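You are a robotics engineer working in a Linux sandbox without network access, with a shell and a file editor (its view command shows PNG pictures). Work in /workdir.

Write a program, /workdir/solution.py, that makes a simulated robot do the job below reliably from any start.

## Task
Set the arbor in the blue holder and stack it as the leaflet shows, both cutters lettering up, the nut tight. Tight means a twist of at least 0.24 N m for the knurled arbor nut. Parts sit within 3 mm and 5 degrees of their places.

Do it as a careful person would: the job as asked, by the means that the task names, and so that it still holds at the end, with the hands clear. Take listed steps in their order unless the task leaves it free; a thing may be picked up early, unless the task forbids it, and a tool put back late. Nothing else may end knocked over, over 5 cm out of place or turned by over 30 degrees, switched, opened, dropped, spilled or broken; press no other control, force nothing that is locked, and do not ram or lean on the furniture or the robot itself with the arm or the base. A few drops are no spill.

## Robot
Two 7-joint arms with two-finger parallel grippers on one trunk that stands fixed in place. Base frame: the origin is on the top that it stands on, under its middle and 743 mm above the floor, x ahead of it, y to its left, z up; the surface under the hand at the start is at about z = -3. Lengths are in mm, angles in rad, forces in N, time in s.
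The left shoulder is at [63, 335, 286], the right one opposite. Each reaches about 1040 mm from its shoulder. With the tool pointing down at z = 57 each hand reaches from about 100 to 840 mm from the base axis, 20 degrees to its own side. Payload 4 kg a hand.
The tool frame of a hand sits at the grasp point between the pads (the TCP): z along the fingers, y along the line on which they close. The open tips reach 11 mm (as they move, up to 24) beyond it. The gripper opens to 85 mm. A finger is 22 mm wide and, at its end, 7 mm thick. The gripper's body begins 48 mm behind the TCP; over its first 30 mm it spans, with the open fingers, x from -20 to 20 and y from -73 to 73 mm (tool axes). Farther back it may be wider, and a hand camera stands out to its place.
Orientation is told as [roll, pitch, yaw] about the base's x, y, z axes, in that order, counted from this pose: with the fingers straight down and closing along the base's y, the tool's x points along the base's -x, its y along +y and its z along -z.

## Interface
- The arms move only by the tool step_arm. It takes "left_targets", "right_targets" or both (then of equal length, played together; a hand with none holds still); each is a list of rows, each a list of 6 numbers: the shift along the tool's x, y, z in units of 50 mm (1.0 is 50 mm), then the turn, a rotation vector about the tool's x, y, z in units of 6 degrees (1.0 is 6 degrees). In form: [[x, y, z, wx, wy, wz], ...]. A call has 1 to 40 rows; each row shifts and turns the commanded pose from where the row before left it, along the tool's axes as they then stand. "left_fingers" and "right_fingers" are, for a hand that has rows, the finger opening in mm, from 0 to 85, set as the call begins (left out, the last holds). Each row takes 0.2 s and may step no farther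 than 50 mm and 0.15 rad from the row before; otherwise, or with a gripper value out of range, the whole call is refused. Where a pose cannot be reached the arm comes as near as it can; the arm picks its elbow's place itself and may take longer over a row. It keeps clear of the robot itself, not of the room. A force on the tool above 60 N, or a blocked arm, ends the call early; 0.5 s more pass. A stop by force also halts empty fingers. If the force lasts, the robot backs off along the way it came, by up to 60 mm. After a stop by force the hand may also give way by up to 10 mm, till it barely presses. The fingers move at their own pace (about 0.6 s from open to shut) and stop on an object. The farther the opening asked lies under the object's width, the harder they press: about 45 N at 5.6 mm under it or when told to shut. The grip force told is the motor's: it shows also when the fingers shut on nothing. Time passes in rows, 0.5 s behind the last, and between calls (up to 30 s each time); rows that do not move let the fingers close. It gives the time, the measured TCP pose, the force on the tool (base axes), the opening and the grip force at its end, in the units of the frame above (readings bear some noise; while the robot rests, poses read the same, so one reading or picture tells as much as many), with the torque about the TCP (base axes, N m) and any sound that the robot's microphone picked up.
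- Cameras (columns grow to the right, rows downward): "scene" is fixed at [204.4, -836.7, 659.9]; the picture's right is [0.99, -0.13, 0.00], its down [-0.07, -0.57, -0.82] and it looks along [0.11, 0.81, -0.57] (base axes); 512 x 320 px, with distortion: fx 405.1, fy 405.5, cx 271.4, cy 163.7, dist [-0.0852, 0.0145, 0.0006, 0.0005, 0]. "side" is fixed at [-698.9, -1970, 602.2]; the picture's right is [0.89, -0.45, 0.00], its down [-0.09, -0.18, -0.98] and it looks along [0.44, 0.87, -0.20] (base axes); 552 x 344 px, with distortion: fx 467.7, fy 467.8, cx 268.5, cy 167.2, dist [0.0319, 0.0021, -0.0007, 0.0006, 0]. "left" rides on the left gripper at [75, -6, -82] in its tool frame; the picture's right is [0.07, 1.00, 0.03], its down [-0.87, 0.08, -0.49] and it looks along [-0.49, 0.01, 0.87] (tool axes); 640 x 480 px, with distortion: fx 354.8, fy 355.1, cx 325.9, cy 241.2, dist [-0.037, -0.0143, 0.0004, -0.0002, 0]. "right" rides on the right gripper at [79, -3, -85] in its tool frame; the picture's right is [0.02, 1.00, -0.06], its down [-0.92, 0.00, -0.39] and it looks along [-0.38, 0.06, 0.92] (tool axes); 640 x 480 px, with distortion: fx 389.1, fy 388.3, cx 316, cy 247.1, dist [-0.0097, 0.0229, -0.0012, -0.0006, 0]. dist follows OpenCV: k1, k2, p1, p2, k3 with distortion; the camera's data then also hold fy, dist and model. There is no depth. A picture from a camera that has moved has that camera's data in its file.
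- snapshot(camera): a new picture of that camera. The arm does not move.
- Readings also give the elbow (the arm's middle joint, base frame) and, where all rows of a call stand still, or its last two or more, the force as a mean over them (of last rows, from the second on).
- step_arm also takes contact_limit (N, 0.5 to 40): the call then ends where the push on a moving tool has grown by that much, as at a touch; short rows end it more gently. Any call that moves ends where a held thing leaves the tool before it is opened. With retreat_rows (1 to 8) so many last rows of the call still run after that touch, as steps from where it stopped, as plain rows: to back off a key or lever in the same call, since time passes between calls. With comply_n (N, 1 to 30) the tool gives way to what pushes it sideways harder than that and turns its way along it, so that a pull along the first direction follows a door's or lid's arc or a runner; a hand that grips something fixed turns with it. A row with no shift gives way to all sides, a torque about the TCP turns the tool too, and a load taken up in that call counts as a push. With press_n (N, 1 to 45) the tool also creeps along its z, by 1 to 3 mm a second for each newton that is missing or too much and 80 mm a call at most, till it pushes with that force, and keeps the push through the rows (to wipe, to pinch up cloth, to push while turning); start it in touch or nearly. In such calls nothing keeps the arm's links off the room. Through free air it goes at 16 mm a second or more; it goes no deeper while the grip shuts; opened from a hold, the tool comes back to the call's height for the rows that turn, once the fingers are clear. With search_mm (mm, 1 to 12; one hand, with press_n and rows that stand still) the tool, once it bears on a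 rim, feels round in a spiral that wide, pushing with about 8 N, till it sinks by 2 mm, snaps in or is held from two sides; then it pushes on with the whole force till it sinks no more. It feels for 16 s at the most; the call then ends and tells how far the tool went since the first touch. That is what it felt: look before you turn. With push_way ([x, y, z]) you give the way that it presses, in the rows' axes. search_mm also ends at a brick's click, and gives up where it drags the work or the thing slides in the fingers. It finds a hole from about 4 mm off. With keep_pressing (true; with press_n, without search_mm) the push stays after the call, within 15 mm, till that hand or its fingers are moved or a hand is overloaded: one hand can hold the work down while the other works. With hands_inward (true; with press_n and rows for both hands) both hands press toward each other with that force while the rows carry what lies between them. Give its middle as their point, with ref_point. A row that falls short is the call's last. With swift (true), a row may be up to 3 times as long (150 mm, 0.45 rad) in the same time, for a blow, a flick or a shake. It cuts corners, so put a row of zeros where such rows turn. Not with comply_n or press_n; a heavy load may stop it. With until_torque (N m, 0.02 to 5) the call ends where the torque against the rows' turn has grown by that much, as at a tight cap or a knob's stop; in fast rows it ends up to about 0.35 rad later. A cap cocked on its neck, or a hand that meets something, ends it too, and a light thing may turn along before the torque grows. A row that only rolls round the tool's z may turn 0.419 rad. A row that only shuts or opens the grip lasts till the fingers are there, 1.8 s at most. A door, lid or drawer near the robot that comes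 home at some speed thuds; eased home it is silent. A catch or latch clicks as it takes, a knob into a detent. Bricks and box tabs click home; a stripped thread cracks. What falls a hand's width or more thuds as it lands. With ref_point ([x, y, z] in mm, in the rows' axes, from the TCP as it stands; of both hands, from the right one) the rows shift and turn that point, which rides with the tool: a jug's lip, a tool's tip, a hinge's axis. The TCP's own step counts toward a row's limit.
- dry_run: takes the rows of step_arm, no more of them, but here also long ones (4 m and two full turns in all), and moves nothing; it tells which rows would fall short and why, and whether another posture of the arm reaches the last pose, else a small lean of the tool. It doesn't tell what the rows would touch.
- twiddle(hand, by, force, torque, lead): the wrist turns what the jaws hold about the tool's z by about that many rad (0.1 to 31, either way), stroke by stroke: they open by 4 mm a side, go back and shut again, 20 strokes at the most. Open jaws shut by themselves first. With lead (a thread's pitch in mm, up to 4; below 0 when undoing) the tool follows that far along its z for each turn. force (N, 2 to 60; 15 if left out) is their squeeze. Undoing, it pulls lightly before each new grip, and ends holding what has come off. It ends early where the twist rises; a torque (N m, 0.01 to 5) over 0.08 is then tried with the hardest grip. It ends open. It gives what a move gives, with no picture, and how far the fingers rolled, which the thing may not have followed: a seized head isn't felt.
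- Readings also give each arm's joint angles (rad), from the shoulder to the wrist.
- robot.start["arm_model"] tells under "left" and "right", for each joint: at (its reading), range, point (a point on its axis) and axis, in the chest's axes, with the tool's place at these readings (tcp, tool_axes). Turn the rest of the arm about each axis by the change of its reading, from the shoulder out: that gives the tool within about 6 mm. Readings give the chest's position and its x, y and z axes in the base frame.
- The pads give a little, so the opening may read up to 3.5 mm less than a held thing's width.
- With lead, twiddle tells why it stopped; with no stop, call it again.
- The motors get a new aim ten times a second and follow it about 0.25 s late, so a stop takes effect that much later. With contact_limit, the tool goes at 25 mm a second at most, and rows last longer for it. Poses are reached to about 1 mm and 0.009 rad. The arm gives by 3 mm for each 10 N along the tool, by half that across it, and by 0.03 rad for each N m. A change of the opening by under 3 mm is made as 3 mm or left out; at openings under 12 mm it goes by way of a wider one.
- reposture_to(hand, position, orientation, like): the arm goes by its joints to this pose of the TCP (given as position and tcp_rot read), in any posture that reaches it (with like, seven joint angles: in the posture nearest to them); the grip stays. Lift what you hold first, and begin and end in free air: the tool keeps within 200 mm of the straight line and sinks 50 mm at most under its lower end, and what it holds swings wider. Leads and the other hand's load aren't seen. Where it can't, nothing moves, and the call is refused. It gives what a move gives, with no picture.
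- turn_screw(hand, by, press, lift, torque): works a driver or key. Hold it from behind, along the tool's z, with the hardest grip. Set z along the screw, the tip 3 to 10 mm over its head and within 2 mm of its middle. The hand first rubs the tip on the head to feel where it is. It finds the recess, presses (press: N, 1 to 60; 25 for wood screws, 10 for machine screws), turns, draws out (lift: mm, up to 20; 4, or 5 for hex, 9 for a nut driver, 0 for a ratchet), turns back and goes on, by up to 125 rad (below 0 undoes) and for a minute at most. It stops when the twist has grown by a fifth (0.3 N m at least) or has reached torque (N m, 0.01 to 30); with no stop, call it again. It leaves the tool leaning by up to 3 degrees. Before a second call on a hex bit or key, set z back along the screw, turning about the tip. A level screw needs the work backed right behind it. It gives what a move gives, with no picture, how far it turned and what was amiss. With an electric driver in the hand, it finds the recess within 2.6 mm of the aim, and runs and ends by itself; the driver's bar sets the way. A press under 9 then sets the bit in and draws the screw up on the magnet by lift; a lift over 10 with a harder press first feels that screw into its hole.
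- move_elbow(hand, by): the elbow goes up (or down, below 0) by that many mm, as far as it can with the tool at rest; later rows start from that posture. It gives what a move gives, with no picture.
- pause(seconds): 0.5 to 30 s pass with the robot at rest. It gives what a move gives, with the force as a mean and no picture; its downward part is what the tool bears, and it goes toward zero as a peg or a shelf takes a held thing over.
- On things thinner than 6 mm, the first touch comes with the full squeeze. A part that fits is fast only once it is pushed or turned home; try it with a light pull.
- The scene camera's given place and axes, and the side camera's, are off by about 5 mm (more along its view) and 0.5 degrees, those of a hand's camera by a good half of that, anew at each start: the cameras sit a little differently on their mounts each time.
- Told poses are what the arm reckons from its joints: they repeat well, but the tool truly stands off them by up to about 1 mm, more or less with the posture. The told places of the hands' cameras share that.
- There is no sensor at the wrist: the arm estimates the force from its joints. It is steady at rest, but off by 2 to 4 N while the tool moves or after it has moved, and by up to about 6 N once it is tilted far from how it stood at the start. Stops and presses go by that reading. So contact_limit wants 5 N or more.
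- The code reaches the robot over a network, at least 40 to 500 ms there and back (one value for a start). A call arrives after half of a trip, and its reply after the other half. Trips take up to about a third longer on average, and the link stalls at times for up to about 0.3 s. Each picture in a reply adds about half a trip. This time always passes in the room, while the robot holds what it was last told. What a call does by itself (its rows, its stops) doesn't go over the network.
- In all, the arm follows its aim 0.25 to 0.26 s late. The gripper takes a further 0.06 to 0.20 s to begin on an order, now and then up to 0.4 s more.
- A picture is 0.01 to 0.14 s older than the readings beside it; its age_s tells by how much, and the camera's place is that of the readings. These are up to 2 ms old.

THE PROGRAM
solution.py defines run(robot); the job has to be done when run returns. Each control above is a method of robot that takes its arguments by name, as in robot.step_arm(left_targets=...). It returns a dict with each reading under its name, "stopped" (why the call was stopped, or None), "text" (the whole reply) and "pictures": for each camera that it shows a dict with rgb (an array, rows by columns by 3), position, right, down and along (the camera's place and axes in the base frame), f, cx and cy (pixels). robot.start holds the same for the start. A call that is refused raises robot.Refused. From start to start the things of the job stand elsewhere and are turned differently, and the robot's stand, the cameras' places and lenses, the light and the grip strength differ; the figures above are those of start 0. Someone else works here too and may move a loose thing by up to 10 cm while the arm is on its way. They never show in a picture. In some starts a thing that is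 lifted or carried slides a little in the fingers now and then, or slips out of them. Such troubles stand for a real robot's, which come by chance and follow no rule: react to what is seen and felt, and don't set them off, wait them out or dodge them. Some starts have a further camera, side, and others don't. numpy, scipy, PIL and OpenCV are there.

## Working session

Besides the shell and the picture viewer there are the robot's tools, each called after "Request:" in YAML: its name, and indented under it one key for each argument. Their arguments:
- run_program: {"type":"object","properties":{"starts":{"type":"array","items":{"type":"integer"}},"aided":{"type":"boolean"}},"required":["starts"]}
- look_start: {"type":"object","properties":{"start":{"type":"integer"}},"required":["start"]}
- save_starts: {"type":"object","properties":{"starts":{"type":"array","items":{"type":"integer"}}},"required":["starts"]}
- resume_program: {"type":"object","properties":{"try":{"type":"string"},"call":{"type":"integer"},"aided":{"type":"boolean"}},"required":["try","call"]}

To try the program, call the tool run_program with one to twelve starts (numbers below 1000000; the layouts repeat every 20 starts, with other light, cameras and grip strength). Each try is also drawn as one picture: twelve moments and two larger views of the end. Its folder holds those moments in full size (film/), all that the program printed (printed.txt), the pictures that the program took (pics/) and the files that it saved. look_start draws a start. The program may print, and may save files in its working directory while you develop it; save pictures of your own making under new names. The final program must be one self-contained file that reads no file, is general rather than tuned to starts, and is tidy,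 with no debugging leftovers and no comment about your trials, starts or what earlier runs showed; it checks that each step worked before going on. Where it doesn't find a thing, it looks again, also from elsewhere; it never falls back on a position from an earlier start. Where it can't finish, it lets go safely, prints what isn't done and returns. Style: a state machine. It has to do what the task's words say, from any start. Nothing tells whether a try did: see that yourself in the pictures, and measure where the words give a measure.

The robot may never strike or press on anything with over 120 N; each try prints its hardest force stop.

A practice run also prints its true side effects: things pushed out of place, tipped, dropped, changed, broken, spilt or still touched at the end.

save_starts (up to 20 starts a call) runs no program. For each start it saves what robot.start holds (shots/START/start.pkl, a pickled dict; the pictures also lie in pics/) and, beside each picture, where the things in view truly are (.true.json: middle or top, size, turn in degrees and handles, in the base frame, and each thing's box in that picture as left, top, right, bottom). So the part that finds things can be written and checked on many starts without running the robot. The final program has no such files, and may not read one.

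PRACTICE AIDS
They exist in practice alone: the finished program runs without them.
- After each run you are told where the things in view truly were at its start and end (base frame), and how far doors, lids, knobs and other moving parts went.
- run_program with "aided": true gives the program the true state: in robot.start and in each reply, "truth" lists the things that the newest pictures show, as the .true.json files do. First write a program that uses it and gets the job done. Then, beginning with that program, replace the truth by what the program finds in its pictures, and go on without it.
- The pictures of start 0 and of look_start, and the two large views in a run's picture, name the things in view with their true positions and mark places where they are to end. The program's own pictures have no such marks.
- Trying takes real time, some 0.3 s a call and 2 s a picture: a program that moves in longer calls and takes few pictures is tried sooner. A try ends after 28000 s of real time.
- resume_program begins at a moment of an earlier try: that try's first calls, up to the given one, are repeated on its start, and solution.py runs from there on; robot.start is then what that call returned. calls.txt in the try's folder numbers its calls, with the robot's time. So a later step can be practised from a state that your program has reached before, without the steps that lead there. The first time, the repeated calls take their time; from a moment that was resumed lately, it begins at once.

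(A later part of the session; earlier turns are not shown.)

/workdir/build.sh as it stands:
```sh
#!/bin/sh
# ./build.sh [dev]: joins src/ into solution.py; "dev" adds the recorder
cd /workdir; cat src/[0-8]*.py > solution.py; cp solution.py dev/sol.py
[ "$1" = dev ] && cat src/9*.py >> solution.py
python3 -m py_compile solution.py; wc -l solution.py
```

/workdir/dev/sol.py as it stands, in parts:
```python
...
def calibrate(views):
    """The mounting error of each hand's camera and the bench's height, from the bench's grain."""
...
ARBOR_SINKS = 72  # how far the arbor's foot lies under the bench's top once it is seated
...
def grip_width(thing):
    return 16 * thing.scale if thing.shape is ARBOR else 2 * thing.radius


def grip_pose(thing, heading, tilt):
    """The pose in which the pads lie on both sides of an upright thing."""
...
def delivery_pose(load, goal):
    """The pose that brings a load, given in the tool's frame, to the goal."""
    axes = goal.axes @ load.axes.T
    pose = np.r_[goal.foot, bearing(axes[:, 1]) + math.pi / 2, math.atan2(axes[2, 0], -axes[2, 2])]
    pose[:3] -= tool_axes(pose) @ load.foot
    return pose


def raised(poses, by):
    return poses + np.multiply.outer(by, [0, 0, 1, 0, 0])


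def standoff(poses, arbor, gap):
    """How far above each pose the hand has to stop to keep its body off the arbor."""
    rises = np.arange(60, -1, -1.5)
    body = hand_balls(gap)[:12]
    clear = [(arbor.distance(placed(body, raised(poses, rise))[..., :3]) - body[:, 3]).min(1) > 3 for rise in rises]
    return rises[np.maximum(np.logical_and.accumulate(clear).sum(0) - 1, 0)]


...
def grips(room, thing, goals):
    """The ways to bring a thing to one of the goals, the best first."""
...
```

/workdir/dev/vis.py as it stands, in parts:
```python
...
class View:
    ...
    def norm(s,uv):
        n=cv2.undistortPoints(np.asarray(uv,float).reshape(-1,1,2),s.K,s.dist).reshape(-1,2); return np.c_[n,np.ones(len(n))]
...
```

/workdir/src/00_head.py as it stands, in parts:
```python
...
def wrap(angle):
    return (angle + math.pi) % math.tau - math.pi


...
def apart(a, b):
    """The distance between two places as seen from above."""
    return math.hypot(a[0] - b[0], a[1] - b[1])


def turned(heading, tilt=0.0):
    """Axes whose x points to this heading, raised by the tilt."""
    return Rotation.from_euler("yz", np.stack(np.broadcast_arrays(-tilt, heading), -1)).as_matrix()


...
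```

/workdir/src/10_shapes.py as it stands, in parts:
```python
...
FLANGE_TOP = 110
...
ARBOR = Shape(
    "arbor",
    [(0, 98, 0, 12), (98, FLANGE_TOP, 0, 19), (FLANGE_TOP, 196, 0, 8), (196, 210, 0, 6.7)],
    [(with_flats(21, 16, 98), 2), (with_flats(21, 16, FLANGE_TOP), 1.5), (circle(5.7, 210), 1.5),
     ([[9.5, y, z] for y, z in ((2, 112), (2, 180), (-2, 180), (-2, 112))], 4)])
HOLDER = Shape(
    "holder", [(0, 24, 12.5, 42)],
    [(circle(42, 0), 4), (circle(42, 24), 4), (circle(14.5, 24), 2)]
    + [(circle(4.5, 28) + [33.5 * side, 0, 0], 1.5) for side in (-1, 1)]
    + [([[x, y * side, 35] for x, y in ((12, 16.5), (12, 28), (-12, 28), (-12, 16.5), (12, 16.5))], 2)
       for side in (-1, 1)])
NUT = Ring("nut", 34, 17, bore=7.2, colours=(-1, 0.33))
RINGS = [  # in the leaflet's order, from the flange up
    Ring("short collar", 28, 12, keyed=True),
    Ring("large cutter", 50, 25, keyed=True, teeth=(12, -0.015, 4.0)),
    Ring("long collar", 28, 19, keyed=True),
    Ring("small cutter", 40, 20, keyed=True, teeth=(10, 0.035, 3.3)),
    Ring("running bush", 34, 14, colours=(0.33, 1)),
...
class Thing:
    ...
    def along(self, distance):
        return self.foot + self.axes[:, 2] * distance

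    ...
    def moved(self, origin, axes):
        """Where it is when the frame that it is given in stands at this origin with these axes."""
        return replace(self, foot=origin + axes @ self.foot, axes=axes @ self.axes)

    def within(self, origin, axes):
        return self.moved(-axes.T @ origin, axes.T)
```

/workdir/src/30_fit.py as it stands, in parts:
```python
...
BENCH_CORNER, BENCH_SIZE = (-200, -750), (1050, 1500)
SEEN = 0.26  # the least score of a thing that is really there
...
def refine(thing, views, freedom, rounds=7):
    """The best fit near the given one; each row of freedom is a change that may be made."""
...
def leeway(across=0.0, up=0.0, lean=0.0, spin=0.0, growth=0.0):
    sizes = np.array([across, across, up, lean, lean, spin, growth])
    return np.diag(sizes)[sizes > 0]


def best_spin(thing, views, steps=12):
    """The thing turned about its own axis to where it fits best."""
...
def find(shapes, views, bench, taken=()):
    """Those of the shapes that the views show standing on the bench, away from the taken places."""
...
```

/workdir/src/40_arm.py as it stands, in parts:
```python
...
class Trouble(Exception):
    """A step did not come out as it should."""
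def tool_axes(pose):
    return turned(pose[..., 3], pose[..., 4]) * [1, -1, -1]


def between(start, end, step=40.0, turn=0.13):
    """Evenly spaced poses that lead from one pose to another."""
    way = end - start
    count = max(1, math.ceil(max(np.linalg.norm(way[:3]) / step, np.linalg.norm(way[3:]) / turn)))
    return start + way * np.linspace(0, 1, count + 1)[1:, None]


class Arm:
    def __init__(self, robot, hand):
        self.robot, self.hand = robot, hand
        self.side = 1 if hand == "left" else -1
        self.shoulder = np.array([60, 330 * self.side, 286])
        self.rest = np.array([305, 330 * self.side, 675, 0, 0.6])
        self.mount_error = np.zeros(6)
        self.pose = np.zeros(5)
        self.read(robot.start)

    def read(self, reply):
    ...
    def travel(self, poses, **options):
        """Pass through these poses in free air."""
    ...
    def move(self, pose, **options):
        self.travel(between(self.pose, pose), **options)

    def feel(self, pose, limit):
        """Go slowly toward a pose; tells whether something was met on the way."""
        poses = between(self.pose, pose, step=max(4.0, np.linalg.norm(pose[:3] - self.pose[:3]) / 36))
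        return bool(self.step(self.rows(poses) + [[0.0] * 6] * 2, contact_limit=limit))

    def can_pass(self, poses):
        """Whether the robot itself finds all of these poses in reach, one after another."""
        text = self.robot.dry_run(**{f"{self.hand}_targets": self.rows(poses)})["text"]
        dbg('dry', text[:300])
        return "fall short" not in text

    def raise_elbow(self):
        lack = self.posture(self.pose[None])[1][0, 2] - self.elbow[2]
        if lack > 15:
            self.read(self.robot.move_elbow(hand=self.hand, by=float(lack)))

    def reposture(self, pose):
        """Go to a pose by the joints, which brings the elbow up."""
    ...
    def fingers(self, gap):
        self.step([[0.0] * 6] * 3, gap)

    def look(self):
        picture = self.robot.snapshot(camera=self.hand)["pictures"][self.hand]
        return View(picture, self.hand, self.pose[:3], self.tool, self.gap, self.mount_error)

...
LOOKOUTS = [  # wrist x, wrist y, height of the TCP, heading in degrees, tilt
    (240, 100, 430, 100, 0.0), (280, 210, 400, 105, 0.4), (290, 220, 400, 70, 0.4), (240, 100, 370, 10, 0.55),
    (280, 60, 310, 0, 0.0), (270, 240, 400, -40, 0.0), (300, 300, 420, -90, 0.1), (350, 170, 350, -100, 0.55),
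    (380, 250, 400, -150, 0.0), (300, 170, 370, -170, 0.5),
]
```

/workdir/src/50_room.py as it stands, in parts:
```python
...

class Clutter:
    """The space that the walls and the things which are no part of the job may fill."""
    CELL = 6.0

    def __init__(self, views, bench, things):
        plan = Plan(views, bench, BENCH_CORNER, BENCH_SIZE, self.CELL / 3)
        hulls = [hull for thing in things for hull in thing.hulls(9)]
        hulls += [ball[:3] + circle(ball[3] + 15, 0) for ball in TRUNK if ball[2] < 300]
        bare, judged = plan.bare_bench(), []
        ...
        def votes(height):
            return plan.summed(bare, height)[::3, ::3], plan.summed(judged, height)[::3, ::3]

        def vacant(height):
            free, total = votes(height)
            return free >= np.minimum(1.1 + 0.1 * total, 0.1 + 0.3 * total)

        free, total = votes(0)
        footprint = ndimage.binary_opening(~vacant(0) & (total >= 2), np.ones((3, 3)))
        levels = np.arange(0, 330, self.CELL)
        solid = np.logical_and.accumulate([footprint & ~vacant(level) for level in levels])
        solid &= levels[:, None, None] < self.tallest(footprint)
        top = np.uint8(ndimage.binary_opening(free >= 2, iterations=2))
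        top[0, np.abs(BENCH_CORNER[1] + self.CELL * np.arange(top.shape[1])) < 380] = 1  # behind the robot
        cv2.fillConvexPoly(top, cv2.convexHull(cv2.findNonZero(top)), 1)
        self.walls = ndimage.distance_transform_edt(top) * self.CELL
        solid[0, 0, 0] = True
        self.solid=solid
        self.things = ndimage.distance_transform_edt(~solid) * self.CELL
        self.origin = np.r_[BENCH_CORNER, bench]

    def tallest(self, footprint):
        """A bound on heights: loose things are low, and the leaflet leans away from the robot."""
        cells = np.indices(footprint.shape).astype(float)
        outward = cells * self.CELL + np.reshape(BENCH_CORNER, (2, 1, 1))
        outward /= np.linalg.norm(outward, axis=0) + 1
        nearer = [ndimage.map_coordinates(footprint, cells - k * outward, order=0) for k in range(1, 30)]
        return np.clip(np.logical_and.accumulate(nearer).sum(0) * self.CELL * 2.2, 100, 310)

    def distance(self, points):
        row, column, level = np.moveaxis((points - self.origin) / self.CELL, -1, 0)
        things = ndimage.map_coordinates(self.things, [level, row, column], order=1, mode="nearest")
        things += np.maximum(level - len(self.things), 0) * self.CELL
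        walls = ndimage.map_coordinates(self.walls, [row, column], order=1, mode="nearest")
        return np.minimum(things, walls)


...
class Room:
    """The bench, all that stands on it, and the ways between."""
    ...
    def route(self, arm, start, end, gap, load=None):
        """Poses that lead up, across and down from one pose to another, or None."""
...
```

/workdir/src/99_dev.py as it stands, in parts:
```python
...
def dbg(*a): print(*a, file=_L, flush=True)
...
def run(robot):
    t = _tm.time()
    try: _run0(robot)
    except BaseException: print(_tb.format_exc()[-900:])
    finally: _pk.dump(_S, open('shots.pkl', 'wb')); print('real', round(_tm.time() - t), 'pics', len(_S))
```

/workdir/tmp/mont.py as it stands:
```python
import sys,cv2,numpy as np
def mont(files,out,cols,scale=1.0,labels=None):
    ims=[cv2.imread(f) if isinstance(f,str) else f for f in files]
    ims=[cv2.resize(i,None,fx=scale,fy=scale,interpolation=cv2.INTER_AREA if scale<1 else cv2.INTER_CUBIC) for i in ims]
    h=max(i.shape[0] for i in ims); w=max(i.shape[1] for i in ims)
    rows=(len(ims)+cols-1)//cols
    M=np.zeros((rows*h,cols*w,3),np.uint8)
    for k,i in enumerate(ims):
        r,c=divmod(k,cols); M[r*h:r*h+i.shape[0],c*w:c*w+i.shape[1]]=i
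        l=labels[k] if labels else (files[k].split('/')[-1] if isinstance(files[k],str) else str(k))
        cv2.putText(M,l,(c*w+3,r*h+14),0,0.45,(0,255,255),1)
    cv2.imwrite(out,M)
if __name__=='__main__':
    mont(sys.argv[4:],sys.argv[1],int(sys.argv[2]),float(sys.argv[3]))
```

View /workdir/tmp/m1.png

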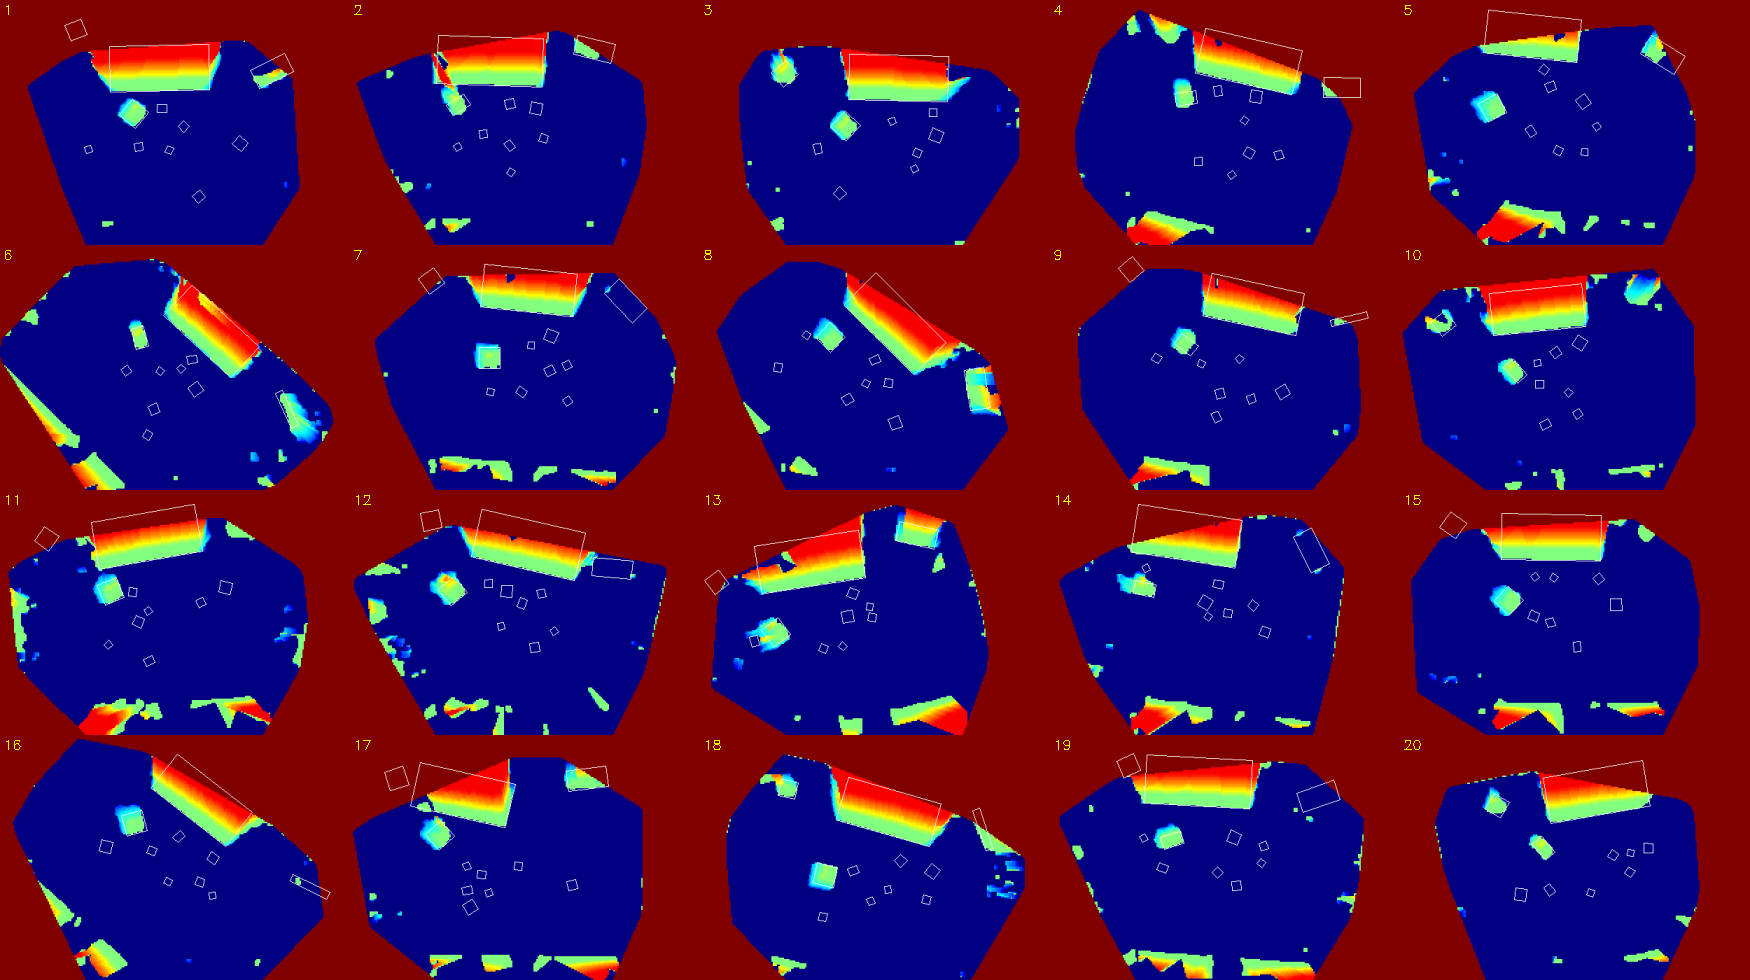

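```bash
cd /workdir && python3 - <<'E'
s=open('src/50_room.py').read()
a=s.index("        footprint = ndimage");b=s.index("        self.walls =")
s=s[:a]+'''        top = hull_of(ndimage.binary_opening(free >= 2, iterations=2))
        footprint = ndimage.binary_opening(top & ~vacant(0) & (total >= 2), np.ones((3, 3)))
        levels = np.arange(0, 330, self.CELL)
        solid = np.logical_and.accumulate([footprint & ~vacant(level) for level in levels])
        solid &= levels[:, None, None] < self.tallest(footprint)
        top[0] |= np.abs(BENCH_CORNER[1] + self.CELL * np.arange(top.shape[1])) < 380  # behind the robot
'''+s[b:]
s=s.replace("distance_transform_edt(top)","distance_transform_edt(hull_of(top))")
s=s.replace('''class Clutter:''','''def hull_of(mask):
    corners = cv2.convexHull(cv2.findNonZero(np.uint8(mask)))
    return cv2.fillConvexPoly(np.zeros(mask.shape, np.uint8), corners, 1) > 0


class Clutter:''')
open('src/50_room.py','w').write(s)
E
cat > src/80_job.py <<'E'


# ---------------------------------------------------------------- the job

class Job:
    """A state machine: each state is a method that returns the next one."""

    def __init__(self, robot):
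        self.robot = robot
        self.arms = [Arm(robot, hand) for hand in ("left", "right")]
        self.room = Room(self.arms)
        self.things = self.room.things
        self.todo = [ARBOR] + RINGS
        self.arm = None  # the arm that is out of its rest
        self.grip = None
        self.load = None  # what the fingers hold, in the tool's frame
        self.views = []  # pictures of the loose things as they now stand
        self.surveys = 0
        self.setbacks = 0

    def run(self):
        state = self.stow
        while state:
            _TAG[0] = state.__name__ + ' ' + (self.todo[0].name if self.todo else ''); dbg('STATE', _TAG[0])
            try:
                state = state()
            except (Trouble, self.robot.Refused) as trouble:
                print(f"{state.__name__}: {trouble}"); dbg('TROUBLE', trouble)
                self.setbacks += 1
                state = self.recover if self.setbacks < 4 else None

    @property
    def thing(self):
        return self.things[self.todo[0]]

    @property
    def held(self):
        return self.load.moved(self.arm.pose[:3], self.arm.tool)

    def use(self, arm):
        """Bring this arm over the bench, and the other one to its rest."""
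        if arm is not self.arm:
            if self.arm:
                self.go(self.arm.ready)
                self.arm.reposture(self.arm.rest)
            self.arm = arm
            if arm:
                arm.reposture(arm.ready)

    def go(self, pose, gap=None):
        path = self.room.route(self.arm, self.arm.pose, pose, gap or self.arm.gap, self.load)
        if path is None:
            raise Trouble(f"the {self.arm.hand} hand finds no way")
        self.arm.travel(path, gap=gap)
        self.arm.raise_elbow()
        self.arm.settle(path[-1])

    def stow(self):
        for arm in self.arms:
            arm.move(np.r_[arm.pose[:2], 420, arm.pose[3:]])
        for arm in sorted(self.arms, key=lambda arm: -arm.side * arm.pose[1]):
            arm.reposture(arm.rest)
        return self.survey

    def survey(self):
        self.views = []
        for arm in sorted(self.arms, key=lambda arm: arm is not self.arm):
            if self.arm is arm:
                self.go(arm.ready)
            self.use(arm)
            arm.pose[3] = wrap(arm.pose[3])
            for lookout in LOOKOUTS:
                arm.move(arm.lookout(*lookout), gap=85)
                self.views.append(arm.look())
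            arm.reposture(arm.ready)
        if self.room.bench is None:
            self.room.bench, errors = calibrate(self.views)
            for arm in self.arms:
                arm.mount_error = errors[arm.hand]
            dbg('CAL', self.room.bench, errors)
        wanted = self.todo + [HOLDER] * (HOLDER not in self.things)
        found = find(wanted, self.views, self.room.bench, [self.things[HOLDER].foot] if HOLDER in self.things else [])
        for f in found.values(): dbg('FOUND', f.shape.name, f.foot, round(math.degrees(f.yaw)), round(f.score, 2))
        for shape in self.todo:
            self.things.pop(shape, None)
        self.things.update(found)
        self.room.clutter = Clutter(self.views, self.room.bench, self.things.values())
        return self.choose

    def goals(self):
        shape, holder = self.todo[0], self.things[HOLDER]
        if shape is ARBOR:
            return [replace(self.thing, foot=holder.along(-ARBOR_SINKS), axes=turned(holder.yaw + turn)) for turn in (0, math.pi)]
        arbor = self.things[ARBOR]
        level = FLANGE_TOP + sum(self.things[ring].height for ring in RINGS if ring not in self.todo)
        return [replace(self.thing, foot=arbor.along(level), axes=turned(arbor.yaw + turn)) for turn in range(1 if shape.keyed else 6)]

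    def over(self, pick):
        """The pose from which the empty hand comes down to a grip."""
        return np.r_[pick[:2], max(self.room.bench + 190, pick[2] + 85), pick[3:]]

    def entry(self, load, goal):
        """The pose from which a load is lowered to its goal."""
        level = self.room.bench + 50 if load.shape is ARBOR else self.things[ARBOR].along(ARBOR.height)[2] + 15
        return raised(delivery_pose(load, goal), level - goal.foot[2])

    def choose(self):
        if not self.todo:
            return self.finish
        for shape in (HOLDER, self.todo[0]):
            if shape not in self.things:
                raise Trouble(f"the {shape.name} is not to be seen")
        options = grips(self.room, self.thing, self.goals())
        options.sort(key=lambda grip: grip.cost + 3 * (grip.arm is not self.arm))
        for grip in options[:40]:
            load = self.thing.within(grip.pick[:3], tool_axes(grip.pick))
            over, entry = self.over(grip.pick), self.entry(load, grip.goal)
            onward = self.room.route(grip.arm, over, entry, grip.opening, load)
            if onward is None:
                continue
            self.use(grip.arm)
            there = self.room.route(grip.arm, grip.arm.pose, over, grip.opening)
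            if there is not None and grip.arm.can_pass(np.vstack([there[::4], over, grip.pick, over, onward[::4], entry])):
                self.grip = grip
                dbg('GRIP', grip.arm.hand, round(grip.cost), grip.pick, grip.opening)
                return self.approach
        raise Trouble(f"there is no way to take the {self.todo[0].name}")

    def confirm(self):
        """Look at the next thing again; tells whether the chosen grip still suits it."""
        view, before = self.arm.look(), self.thing
        near = refine(before, [view], leeway(across=2))
        dbg('NEAR', near.foot, round(near.score, 2))
        if near.score < SEEN or apart(near.foot, before.foot) > 4:
            raise Trouble(f"the {before.shape.name} is not where it was")
        self.views.append(view)
        spun = best_spin(refine(near, self.views, leeway(across=0.7)), self.views) if before.shape.keyed else before
        dbg('SPUN', round(math.degrees(spun.yaw)), round(spun.score, 2))
        self.things[before.shape] = replace(near, axes=spun.axes)
        return abs(wrap(spun.yaw - before.yaw)) < 0.2

    def approach(self):
        self.go(self.over(self.grip.pick), self.grip.opening)
        return self.grasp if self.confirm() else self.choose

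    def grasp(self):
        arm = self.arm
        pick = grip_pose(self.thing, *self.grip.pick[3:])
        for pose in (raised(pick, 40), pick):
            if arm.feel(pose, 8):
                raise Trouble("the fingers met something on the way down")
        arm.settle(pick)
        if not self.confirm():
            arm.move(self.over(arm.pose))
            return self.choose
        arm.fingers(0)
        if abs(arm.gap - grip_width(self.thing)) > 4.5:
            raise Trouble(f"the fingers missed the {self.thing.shape.name}")
        self.load = self.thing.within(arm.pose[:3], arm.tool)
        self.load.foot[1] = 0
        self.examine_load()
        return self.carry

    def examine_load(self):
        arm = self.arm
        view = arm.look()
        if abs(arm.gap - grip_width(self.load)) > 4.5:
            self.load = None
            raise Trouble(f"the {self.todo[0].name} has slipped out of the fingers")
        seen = refine(self.held, [view], leeway(across=1.5, up=2, lean=0.03, spin=0.05 * self.load.shape.keyed))
        seen = seen.within(arm.pose[:3], arm.tool)
        dbg('LOAD', seen.along(seen.height) - self.load.along(seen.height), np.degrees(Rotation.from_matrix(seen.axes @ self.load.axes.T).as_rotvec()), round(seen.score, 2))

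    def carry(self):
        self.arm.move(self.over(self.arm.pose))
        self.examine_load()
        self.go(self.entry(self.load, self.grip.goal))
        self.examine_load()
        return self.fit

    def fit(self):
        arm, goal = self.arm, self.grip.goal
        put = delivery_pose(self.load, goal)
        short = 0 if goal.shape is ARBOR else standoff(put[None], self.things[ARBOR], arm.gap)[0]
        met = arm.feel(raised(put, short or -7), 12)
        dbg('FIT', met, short, self.held.foot - goal.foot)
        self.examine_load()
        if self.held.foot[2] - goal.foot[2] > short + (12 if goal.shape is NUT else 4):
            self.setbacks = 9
            raise Trouble('stuck')
        return self.tighten if goal.shape is NUT else self.release

    def tighten(self):
        arm = self.arm
        for _ in range(6):
            r = self.robot.twiddle(hand=arm.hand, by=12, force=15, torque=0.5, lead=1.5)
            dbg(r['fingers rolled'], r['strokes'])
            if arm.read(r):
                break
        return self.release

    def release(self):
        arm, goal = self.arm, self.grip.goal
        arm.fingers(grip_width(goal) + 16)
        self.load = None
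        arm.move(np.r_[arm.pose[:2], self.room.bench + 200, arm.pose[3:]])
        seen = refine(goal, [arm.look()], leeway(across=1, spin=0.02))
        dbg('SET', seen.foot - goal.foot, round(math.degrees(wrap(seen.yaw - goal.yaw)), 1), round(seen.score, 2))
        self.things[self.todo.pop(0)] = goal
        return self.choose

    def recover(self):
        arm = self.arm
        arm.look()
        if self.load and arm.gap > 8:
            return None
        self.load = None
        arm.fingers(self.grip.opening)
        arm.move(np.r_[arm.pose[:2], max(arm.pose[2], 270), arm.pose[3:]])
        return self.survey

    def finish(self):
        self.use(None)


def run(robot):
    Job(robot).run()
E
python3 - <<'E'
s=open('/workdir/src/40_arm.py').read()
s=s.replace('''        self.mount_error = np''','''        self.ready = np.array([310, 50 * self.side, 330, -0.8 * self.side, 0])
        self.mount_error = np''')
s=s.replace('''    def feel(self''','''    def nearest(self, pose):
        """The same pose, with the heading that is the shortest turn away."""
        return np.r_[pose[:3], self.pose[3] + wrap(pose[3] - self.pose[3]), pose[4]]

    def settle(self, pose):
        """Take out what error is left after a move."""
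        for _ in range(2):
            error = self.nearest(pose) - self.pose
            if np.linalg.norm(error[:3]) > 0.8 or np.linalg.norm(np.r_[error[3:], self.tool[2, 1]]) > 0.006:
                self.move(self.nearest(pose))

    def feel(self''')
s=s.replace("poses = between(self.pose, pose, step=max","poses = between(self.pose, self.nearest(pose), step=max")
open('/workdir/src/40_arm.py','w').write(s)
E
./build.sh dev
```

```text
1105 solution.py
```

Request:
run_program:
  starts: [21,22,23,25]
  aided: true

```text
start 21: the program ran to its end; ended at 60 s after 26 calls; force stops 0; side effects: none; picture: runs/015_start21/film.png
truly, at the start (base frame, mm): stub arbor middle [382.0, 52.0, 102.0], turned 88.0 degrees; short collar middle [206.0, 367.0, 3.0], turned 107.0 degrees; large slab cutter middle [232.0, -283.0, 10.0], turned 48.0 degrees; long collar middle [204.0, 21.0, 7.0], turned 159.0 degrees; small slab cutter middle [4.0, -106.0, 7.0], turned 129.0 degrees; running bush middle [304.0, -41.0, 4.0], turned 45.0 degrees; knurled arbor nut middle [217.0, 152.0, 6.0], turned -172.0 degrees; leaflet middle [555.0, 64.0, 132.0], turned -89.0 degrees; arbor block middle [360.0, 173.0, 24.0], turned -39.0 degrees; micrometer case middle [542.0, -418.0, 13.0], turned -64.0 degrees
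truly, at the end (base frame, mm): stub arbor middle [382.0, 52.0, 102.0], turned 88.0 degrees; short collar middle [206.0, 367.0, 3.0], turned 107.0 degrees; large slab cutter middle [232.0, -283.0, 10.0], turned 48.0 degrees; long collar middle [204.0, 21.0, 7.0], turned 159.0 degrees; small slab cutter middle [4.0, -106.0, 7.0], turned 129.0 degrees; running bush middle [304.0, -41.0, 4.0], turned 45.0 degrees; knurled arbor nut middle [217.0, 152.0, 6.0], turned -172.0 degrees; arbor block middle [360.0, 173.0, 24.0], turned -39.0 degrees; leaflet middle [555.0, 64.0, 132.0], turned -89.0 degrees
ution.py", line 1103, in run
    try: _run0(robot)
         ~~~~~^^^^^^^
  File "solution.py", line 1079, in run
    Job(robot).run()
    ~~~~~~~~~~~~~~^^
  File "solution.py", line 878, in run
    state = state()
  File "solution.py", line 922, in survey
    self.use(arm)
    ~~~~~~~~^^^^^
  File "solution.py", line 896, in use
    self.go(self.arm.ready)
    ~~~~~~~^^^^^^^^^^^^^^^^
  File "solution.py", line 903, in go
    path = self.room.route(self.arm, self.arm.pose, pose, gap or self.arm.gap, self.load)
  File "solution.py", line 763, in route
    room = min(self.clearance(arm, balls, [load and load.shape]).min(), 20) - rise / 50 - bow
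               ~~~~~~~~~~~~~~^^^^^^^^^^^^^^^^^^^^^^^^^^^^^^^^^^^
  File "solution.py", line 739, in clearance
    gaps = [self.clutter.distance(centres),
            ^^^^^^^^^^^^^^^^^^^^^
AttributeError: 'NoneType' object has no attribute 'distance'

real 43 pics 10

start 22: the program ran to its end; ended at 66 s after 26 calls; force stops 0; side effects: none; picture: runs/015_start22/film.png
truly, at the start (base frame, mm): stub arbor middle [223.0, 62.0, 96.0], turned -144.0 degrees; short collar middle [109.0, 58.0, -3.0], turned 144.0 degrees; large slab cutter middle [382.0, -51.0, 3.0], turned -12.0 degrees; long collar middle [218.0, 286.0, 0.0], turned -58.0 degrees; small slab cutter middle [401.0, 62.0, 1.0], turned 101.0 degrees; running bush middle [272.0, 176.0, -2.0], turned 94.0 degrees; knurled arbor nut middle [254.0, -83.0, -1.0], turned -18.0 degrees; leaflet middle [585.0, 146.0, 134.0], turned -92.0 degrees; arbor block middle [397.0, 281.0, 36.0], turned 124.0 degrees; anti-seize paste tin middle [703.0, 559.0, 23.0], turned -95.0 degrees; micrometer case middle [636.0, -301.0, 6.0], turned -104.0 degrees
truly, at the end (base frame, mm): stub arbor middle [223.0, 62.0, 96.0], turned -144.0 degrees; short collar middle [109.0, 58.0, -3.0], turned 144.0 degrees; large slab cutter middle [382.0, -51.0, 3.0], turned -12.0 degrees; long collar middle [218.0, 286.0, 0.0], turned -58.0 degrees; small slab cutter middle [401.0, 62.0, 1.0], turned 101.0 degrees; running bush middle [272.0, 176.0, -2.0], turned 94.0 degrees; knurled arbor nut middle [254.0, -83.0, -1.0], turned -18.0 degrees; leaflet middle [585.0, 146.0, 134.0], turned -92.0 degrees; arbor block middle [397.0, 281.0, 36.0], turned 124.0 degrees
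ution.py", line 1103, in run
    try: _run0(robot)
         ~~~~~^^^^^^^
  File "solution.py", line 1079, in run
    Job(robot).run()
    ~~~~~~~~~~~~~~^^
  File "solution.py", line 878, in run
    state = state()
  File "solution.py", line 922, in survey
    self.use(arm)
    ~~~~~~~~^^^^^
  File "solution.py", line 896, in use
    self.go(self.arm.ready)
    ~~~~~~~^^^^^^^^^^^^^^^^
  File "solution.py", line 903, in go
    path = self.room.route(self.arm, self.arm.pose, pose, gap or self.arm.gap, self.load)
  File "solution.py", line 763, in route
    room = min(self.clearance(arm, balls, [load and load.shape]).min(), 20) - rise / 50 - bow
               ~~~~~~~~~~~~~~^^^^^^^^^^^^^^^^^^^^^^^^^^^^^^^^^^^
  File "solution.py", line 739, in clearance
    gaps = [self.clutter.distance(centres),
            ^^^^^^^^^^^^^^^^^^^^^
AttributeError: 'NoneType' object has no attribute 'distance'

real 47 pics 10

start 23: the program ran to its end; ended at 56 s after 26 calls; force stops 0; side effects: none; picture: runs/015_start23/film.png
truly, at the start (base frame, mm): stub arbor middle [210.0, 243.0, 98.0], turned -169.0 degrees; short collar middle [327.0, -77.0, -1.0], turned -156.0 degrees; large slab cutter middle [266.0, -266.0, 6.0], turned -112.0 degrees; long collar middle [123.0, -172.0, 3.0], turned -152.0 degrees; small slab cutter middle [18.0, 148.0, 3.0], turned 136.0 degrees; running bush middle [364.0, -252.0, 0.0], turned 93.0 degrees; knurled arbor nut middle [192.0, -185.0, 2.0], turned 159.0 degrees; leaflet middle [513.0, -104.0, 128.0], turned -91.0 degrees; arbor block middle [306.0, 123.0, 20.0], turned -133.0 degrees; micrometer case middle [540.0, -561.0, 9.0], turned 42.0 degrees; anti-seize paste tin middle [531.0, 384.0, 27.0], turned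 -49.0 degrees
truly, at the end (base frame, mm): stub arbor middle [210.0, 243.0, 98.0], turned -169.0 degrees; short collar middle [327.0, -77.0, -1.0], turned -156.0 degrees; large slab cutter middle [266.0, -266.0, 6.0], turned -112.0 degrees; long collar middle [123.0, -172.0, 3.0], turned -152.0 degrees; small slab cutter middle [18.0, 148.0, 3.0], turned 136.0 degrees; running bush middle [364.0, -252.0, 0.0], turned 93.0 degrees; knurled arbor nut middle [192.0, -185.0, 2.0], turned 159.0 degrees; arbor block middle [306.0, 123.0, 20.0], turned -133.0 degrees; leaflet middle [513.0, -104.0, 128.0], turned -91.0 degrees
ution.py", line 1103, in run
    try: _run0(robot)
         ~~~~~^^^^^^^
  File "solution.py", line 1079, in run
    Job(robot).run()
    ~~~~~~~~~~~~~~^^
  File "solution.py", line 878, in run
    state = state()
  File "solution.py", line 922, in survey
    self.use(arm)
    ~~~~~~~~^^^^^
  File "solution.py", line 896, in use
    self.go(self.arm.ready)
    ~~~~~~~^^^^^^^^^^^^^^^^
  File "solution.py", line 903, in go
    path = self.room.route(self.arm, self.arm.pose, pose, gap or self.arm.gap, self.load)
  File "solution.py", line 763, in route
    room = min(self.clearance(arm, balls, [load and load.shape]).min(), 20) - rise / 50 - bow
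               ~~~~~~~~~~~~~~^^^^^^^^^^^^^^^^^^^^^^^^^^^^^^^^^^^
  File "solution.py", line 739, in clearance
    gaps = [self.clutter.distance(centres),
            ^^^^^^^^^^^^^^^^^^^^^
AttributeError: 'NoneType' object has no attribute 'distance'

real 42 pics 10

start 25: the program ran to its end; ended at 60 s after 26 calls; force stops 0; side effects: none; picture: runs/015_start25/film.png
truly, at the start (base frame, mm): stub arbor middle [284.0, 186.0, 104.0], turned 35.0 degrees; short collar middle [305.0, -97.0, 5.0], turned 39.0 degrees; large slab cutter middle [411.0, -39.0, 12.0], turned 36.0 degrees; long collar middle [195.0, -44.0, 9.0], turned 87.0 degrees; small slab cutter middle [475.0, 101.0, 9.0], turned 111.0 degrees; running bush middle [548.0, 130.0, 6.0], turned -41.0 degrees; knurled arbor nut middle [202.0, 69.0, 8.0], turned -27.0 degrees; arbor block middle [384.0, 350.0, 26.0], turned -61.0 degrees; leaflet middle [692.0, 179.0, 126.0], turned -96.0 degrees; anti-seize paste tin middle [745.0, 552.0, 29.0], turned 53.0 degrees
truly, at the end (base frame, mm): stub arbor middle [284.0, 186.0, 104.0], turned 35.0 degrees; short collar middle [305.0, -97.0, 5.0], turned 39.0 degrees; large slab cutter middle [411.0, -39.0, 12.0], turned 36.0 degrees; long collar middle [195.0, -44.0, 9.0], turned 87.0 degrees; small slab cutter middle [475.0, 101.0, 9.0], turned 111.0 degrees; running bush middle [548.0, 130.0, 6.0], turned -41.0 degrees; knurled arbor nut middle [202.0, 69.0, 8.0], turned -27.0 degrees; arbor block middle [384.0, 350.0, 26.0], turned -61.0 degrees
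ution.py", line 1103, in run
    try: _run0(robot)
         ~~~~~^^^^^^^
  File "solution.py", line 1079, in run
    Job(robot).run()
    ~~~~~~~~~~~~~~^^
  File "solution.py", line 878, in run
    state = state()
  File "solution.py", line 922, in survey
    self.use(arm)
    ~~~~~~~~^^^^^
  File "solution.py", line 896, in use
    self.go(self.arm.ready)
    ~~~~~~~^^^^^^^^^^^^^^^^
  File "solution.py", line 903, in go
    path = self.room.route(self.arm, self.arm.pose, pose, gap or self.arm.gap, self.load)
  File "solution.py", line 763, in route
    room = min(self.clearance(arm, balls, [load and load.shape]).min(), 20) - rise / 50 - bow
               ~~~~~~~~~~~~~~^^^^^^^^^^^^^^^^^^^^^^^^^^^^^^^^^^^
  File "solution.py", line 739, in clearance
    gaps = [self.clutter.distance(centres),
            ^^^^^^^^^^^^^^^^^^^^^
AttributeError: 'NoneType' object has no attribute 'distance'

real 43 pics 10
```

```bash
cd /workdir && python3 - <<'E'
s=open('src/50_room.py').read()
s=s.replace('''        gaps = [self.clutter.distance(centres),
                (cdist(centres.reshape(-1, 3), robot[:, :3]) - robot[:, 3]).min(1).reshape(radii.shape)]
''','''        gaps = [(cdist(centres.reshape(-1, 3), robot[:, :3]) - robot[:, 3]).min(1).reshape(radii.shape)]
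        if self.clutter:
            gaps.append(self.clutter.distance(centres))
''')
open('src/50_room.py','w').write(s)
s=open('src/99_dev.py').read()
s=s.replace("print(_tb.format_exc()[-900:])","print(_tb.format_exc()[-200:]); dbg(_tb.format_exc())")
open('src/99_dev.py','w').write(s)
E
./build.sh dev
```

```text
1106 solution.py
```

Request:
run_program:
  starts: [22]
  aided: true

```text
start 22: the program ran to its end; ended at 740 s after 254 calls; force stops 0; side effects: none; picture: runs/016_start22/film.png
truly, at the start (base frame, mm): stub arbor middle [223.0, 62.0, 96.0], turned -144.0 degrees; short collar middle [109.0, 58.0, -3.0], turned 144.0 degrees; large slab cutter middle [382.0, -51.0, 3.0], turned -12.0 degrees; long collar middle [218.0, 286.0, 0.0], turned -58.0 degrees; small slab cutter middle [401.0, 62.0, 1.0], turned 101.0 degrees; running bush middle [272.0, 176.0, -2.0], turned 94.0 degrees; knurled arbor nut middle [254.0, -83.0, -1.0], turned -18.0 degrees; leaflet middle [585.0, 146.0, 134.0], turned -92.0 degrees; arbor block middle [397.0, 281.0, 36.0], turned 124.0 degrees; anti-seize paste tin middle [703.0, 559.0, 23.0], turned -95.0 degrees; micrometer case middle [636.0, -301.0, 6.0], turned -104.0 degrees
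truly, at the end (base frame, mm): stub arbor middle [324.0, 122.0, 24.0], turned 90.0 degrees; short collar middle [324.0, 122.0, 35.0], turned 90.0 degrees; large slab cutter middle [324.0, 121.0, 53.0], turned 90.0 degrees; long collar middle [323.0, 122.0, 75.0], turned 89.0 degrees; small slab cutter middle [324.0, 122.0, 94.0], turned 90.0 degrees; running bush middle [324.0, 122.0, 111.0], turned 26.0 degrees; knurled arbor nut middle [324.0, 122.0, 127.0], turned -94.0 degrees
grasp: the large cutter is not where it was
real 816 pics 92
```

```bash
cd /workdir && grep -v "^   " runs/016_start22/log.txt | cut -c1-220 | head -120
```

```text
STATE stow arbor
STATE survey arbor
CAL -8.978343279392934 {'left': array([ 1.13,  1.92, -2.01,  0.  ,  0.  , -0.  ]), 'right': array([ 1.15,  1.52,  4.55,  0.  ,  0.  , -0.  ])}
FOUND arbor [222.91  61.96  -8.98] -145 0.58
FOUND short collar [108.67  58.03  -8.98] 144 0.5
FOUND large cutter [382.26 -50.42  -8.98] -13 0.58
FOUND long collar [218.35 286.01  -8.98] -61 0.53
FOUND small cutter [400.32  62.46  -8.98] 101 0.49
FOUND running bush [271.68 176.02  -8.98] 170 0.6
FOUND nut [253.8  -83.25  -8.98] -34 0.62
FOUND holder [323.49 121.59  -8.98] 89 0.56
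STATE choose arbor
dry every row is in reach
GRIP right 0 [222.91  61.96 174.79   3.34   0.  ] 42.0
STATE approach arbor
NEAR [223.01  62.39  -8.98] 0.56
SPUN -145 0.57
STATE grasp arbor
NEAR [223.07  62.41  -8.98] 0.6
SPUN -145 0.57
LOAD [-0.5   0.33  0.35] [-0.01  0.21  0.62] 0.59
STATE carry arbor
LOAD [-0.24  0.33 -0.03] [-0.18  0.03  1.15] 0.55
LOAD [-1.38  1.03  1.08] [ 0.16  0.5  -0.53] 0.59
STATE fit arbor
FIT True 0 [-0.94  0.35  0.1 ]
LOAD [-1.25  0.52  1.17] [ 0.08  0.51 -0.02] 0.53
STATE release arbor
SET [0.22 0.3  0.  ] 0.0 0.54
STATE choose short collar
dry every row is in reach
GRIP right 11 [110.56  64.01  19.32   7.55  -0.3 ] 54.0
STATE approach short collar
NEAR [108.76  57.83  -8.98] 0.59
SPUN 144 0.53
STATE grasp short collar
NEAR [109.09  58.45  -8.98] 0.47
SPUN 144 0.5
LOAD [-2.83  0.66  2.91] [ 0.31 -0.18 -0.1 ] 0.54
STATE carry short collar
LOAD [-2.05  0.41  1.99] [0.17 0.69 0.91] 0.54
LOAD [-1.54  0.79  1.15] [-0.5  -0.06  1.21] 0.47
STATE fit short collar
FIT False 31.5 [ 0.04 -0.01 30.42]
LOAD [-2.66  1.2   2.83] [ 1.31 -1.01 -2.51] 0.21
STATE release short collar
SET [ 0.1  -0.38 -0.  ] -2.2 0.32
STATE choose large cutter
dry every row is in reach
GRIP right 2 [382.26 -50.42  19.8    1.24   0.  ] 76.0
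STATE approach large cutter
NEAR [382.66 -50.54  -8.98] 0.65
SPUN -13 0.57
STATE grasp large cutter
NEAR [385.97 -49.17  -8.98] 0.04
TROUBLE the large cutter is not where it was
STATE recover large cutter
STATE survey large cutter
FOUND large cutter [422.58  -7.38  -8.98] -8 0.56
FOUND long collar [218.3  286.12  -8.98] -58 0.53
FOUND small cutter [400.34  62.58  -8.98] 101 0.48
FOUND running bush [271.72 176.1   -8.98] -30 0.62
FOUND nut [253.69 -83.25  -8.98] 150 0.62
STATE choose large cutter
dry every row is in reach
GRIP left 7 [422.58  -7.38  19.8    3.01   0.  ] 76.0
STATE approach large cutter
NEAR [422.67  -7.26  -8.98] 0.66
SPUN -8 0.58
STATE grasp large cutter
NEAR [422.49  -7.32  -8.98] 0.5
SPUN -8 0.54
LOAD [-0.79  0.06  0.94] [-0.49 -0.78 -0.55] 0.54
STATE carry large cutter
LOAD [-0.78  0.32  1.32] [ 0.26 -0.63 -0.82] 0.43
LOAD [-0.61  0.71  0.56] [ 0.56 -0.96  0.24] 0.43
STATE fit large cutter
FIT False 15.0 [ 0.    0.57 15.3 ]
LOAD [-0.27  0.13  0.34] [-0.91  0.5  -0.05] 0.27
STATE release large cutter
SET [ 0.07 -0.19 -0.  ] -0.4 0.34
STATE choose long collar
dry every row is in reach
GRIP right 7 [221.09 281.74  19.32  -1.    -0.3 ] 54.0
STATE approach long collar
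NEAR [218.3  286.2   -8.98] 0.51
SPUN -60 0.52
STATE grasp long collar
NEAR [218.15 285.88  -8.98] 0.49
SPUN -58 0.5
LOAD [-2.39  0.49  2.49] [ 0.49 -0.75 -1.38] 0.6
STATE carry long collar
LOAD [-1.87  0.92  2.94] [ 0.72 -0.78 -2.2 ] 0.6
LOAD [-1.94  0.6   2.76] [ 1.13 -0.45  1.4 ] 0.58
STATE fit long collar
FIT True 0.0 [ 0.33  0.24 -0.09]
LOAD [-2.4  -0.33  2.56] [ 0.95 -0.58  7.2 ] 0.19
STATE release long collar
SET [ 0.42 -0.03  0.  ] -0.6 0.32
STATE choose small cutter
dry every row is in reach
GRIP right 8 [400.34  62.58  16.35   3.43   0.  ] 66.0
STATE approach small cutter
NEAR [400.38  62.57  -8.98] 0.56
SPUN 101 0.46
STATE grasp small cutter
NEAR [400.22  62.82  -8.98] 0.46
SPUN 101 0.45
LOAD [-0.7   0.48  0.8 ] [-0.22 -0.78 -0.12] 0.47
STATE carry small cutter
LOAD [-1.65  0.34  2.02] [-0.58 -0.02 -0.52] 0.44
LOAD [-1.82  0.65  1.56] [ 0.85 -1.67  0.02] 0.48
STATE fit small cutter
FIT True 0.0 [-0.   -0.07 -0.  ]
LOAD [-0.79  0.74  0.6 ] [ 1.21 -0.6   0.99] 0.29
STATE release small cutter
SET [0.49 0.47 0.  ] 0.1 0.35
STATE choose running bush
dry every row is in reach
GRIP right 7 [268.33 180.78  18.71   2.2   -0.3 ] 60.0
```

```bash
cd /workdir; cp runs/016_start22/shots.pkl data/r22.pkl; sed -n '/STATE carry nut/,$p' runs/016_start22/log.txt | sed 's/  */ /g' | cut -c1-230; awk '{d=$2-p; p=$2; a[$4]+=d; n[$4]++} END{for(k in a) print k,n[k],a[k]}' runs/016_start22/calls.txt; python3 tmp/mont.py tmp/m1.png 1 0.8 runs/016_start22/film.png; ls runs/016_start22/film
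```

```text
STATE carry nut
 t528.6 r [254.2 -83.2 181.2] [2.617, 0.003] lean 0.000 g 33.1 F [-0.2 2.4 -1. ] T [-0.25 0.12 0.17] q [ 0.9 0.19 0.01 2.11 -0.01 0.85 1.72] 
 shot 88
LOAD [ 0.2 0.2 -0.47] [-0.24 1.11 -0. ] 0.53
 t532.8 r [323.1 121.3 168.5] [1.547, 0.002] lean -0.002 g 33.1 F [-1.4 1.2 -0.6] T [-0.3 -0.04 0.21] q [ 1.16 0.62 0.2 1.45 -0.13 1.08 0.61] 
 t534.2 r [323.1 121.3 169.4] [1.547, 0.002] lean -0.002 g 33.1 F [-1.6 0.8 -0.8] T [-0.18 -0.11 0.32] q [ 1.16 0.62 0.2 1.45 -0.13 1.08 0.61] 
 shot 89
LOAD [-0.17 0.48 -0.52] [0.25 0.97 0. ] 0.53
STATE fit nut
 t537.1 r [323.6 121.6 153. ] [1.547, 0.002] lean 0.000 g 33.1 F [-0.9 0.8 1.2] T [-0.29 0.12 0.31] q [ 1.15 0.64 0.19 1.47 -0.14 1.04 0.62] stopped in row 8 (right hand): the force on the tool changed by as much as was asked; the
FIT True 0.0 [0.12 0.51 8.6 ]
 shot 90
LOAD [-0.94 0.34 0.87] [-0.16 -0.25 -0. ] 0.57
STATE tighten nut
12.008 5
 t587.0 r [323.2 121.9 150.4] [-1.023, 0.009] lean -0.005 g 50.4 F [-0.5 3. -0.6] T [-0.72 -0.11 0.12] q [ 1.3 0.67 0.43 1.48 -0.29 1.06 -1.83] 
12.008 5
 t647.1 r [323.2 121.3 147.3] [-0.465, 0.009] lean 0.000 g 50.4 F [-1. 3.8 -1.3] T [-0.64 -0.13 0.08] q [ 1.17 0.65 0.21 1.48 -0.13 1.03 -1.4 ] 
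12.008 6
 t707.7 r [323.3 121.5 143.7] [0.105, 0.007] lean 0.007 g 50.4 F [-1.3 1.6 0.6] T [-0.31 -0.11 0.19] q [ 1.08 0.65 0.05 1.47 -0.02 1.02 -0.92] 
2.234 3
 t724.6 r [323.5 121.9 142.7] [-1.175, 0.002] lean 0.000 g 49.7 F [-0.6 2. -1.6] T [-0.39 -0.06 0.15] q [ 1.26 0.67 0.37 1.48 -0.26 1.03 -2. ] the twist at the wrist rose to the torque asked for 
STATE release nut
 t726.0 r [323.5 121.9 142.7] [-1.175, 0.002] lean 0.000 g 49.7 F [-0.6 2. -1.6] T [-0.39 -0.05 0.14] q [ 1.26 0.67 0.37 1.48 -0.26 1.03 -2. ] 
 t727.7 r [323.6 121.8 191.1] [-1.175, 0.002] lean 0.000 g 49.7 F [-0.3 2.7 -0.9] T [-0.47 -0.06 0.08] q [ 1.26 0.61 0.38 1.41 -0.24 1.16 -2.03] 
 shot 91
SET [ 0.1 -0.16 0. ] -2.1 0.62
STATE choose 
STATE finish 
 t733.7 r [308.3 -50.2 329.9] [0.798, 0.003] lean 0.002 g 49.7 F [-0.6 1.6 -0.1] T [-0.18 0.04 -0.09] q [ 0.9 0.15 0.07 1.62 -0.01 1.37 -0.04] 
 t735.0 r [311.2 -49.8 330.1] [0.8, -0.002] lean -0.002 g 49.7 F [ 0.8 1.3 -0.1] T [-0.43 0.08 0.17] q [ 0.89 0.16 0.07 1.61 -0.01 1.38 -0.02] 
 t736.5 r [309.5 -49.9 330.2] [0.8, -0.002] lean -0.002 g 49.7 F [0.8 1.3 1.1] T [-0.18 0.11 0.23] q [ 0.89 0.16 0.07 1.61 -0.01 1.38 -0.02] 
 t739.8 r [ 304.6 -329.7 675.8] [-0.003, 0.604] lean 0.001 g 49.7 F [ 2.7 2.4 -1.2] T [-0.06 0.19 -0.22] q [-0. -0.31 0. 0.99 0. 1.86 0. ] 
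twiddle 4 187.2
reposture_to 14 74.2
snapshot 92 28.3
step_arm 135 413.2
move_elbow 1 2.1
dry_run 8 34.8
00_0s.png
01_36s.png
02_65s.png
03_84s.png
04_114s.png
05_170s.png
06_223s.png
07_280s.png
08_352s.png
09_417s.png
10_524s.png
11_740s.png
```

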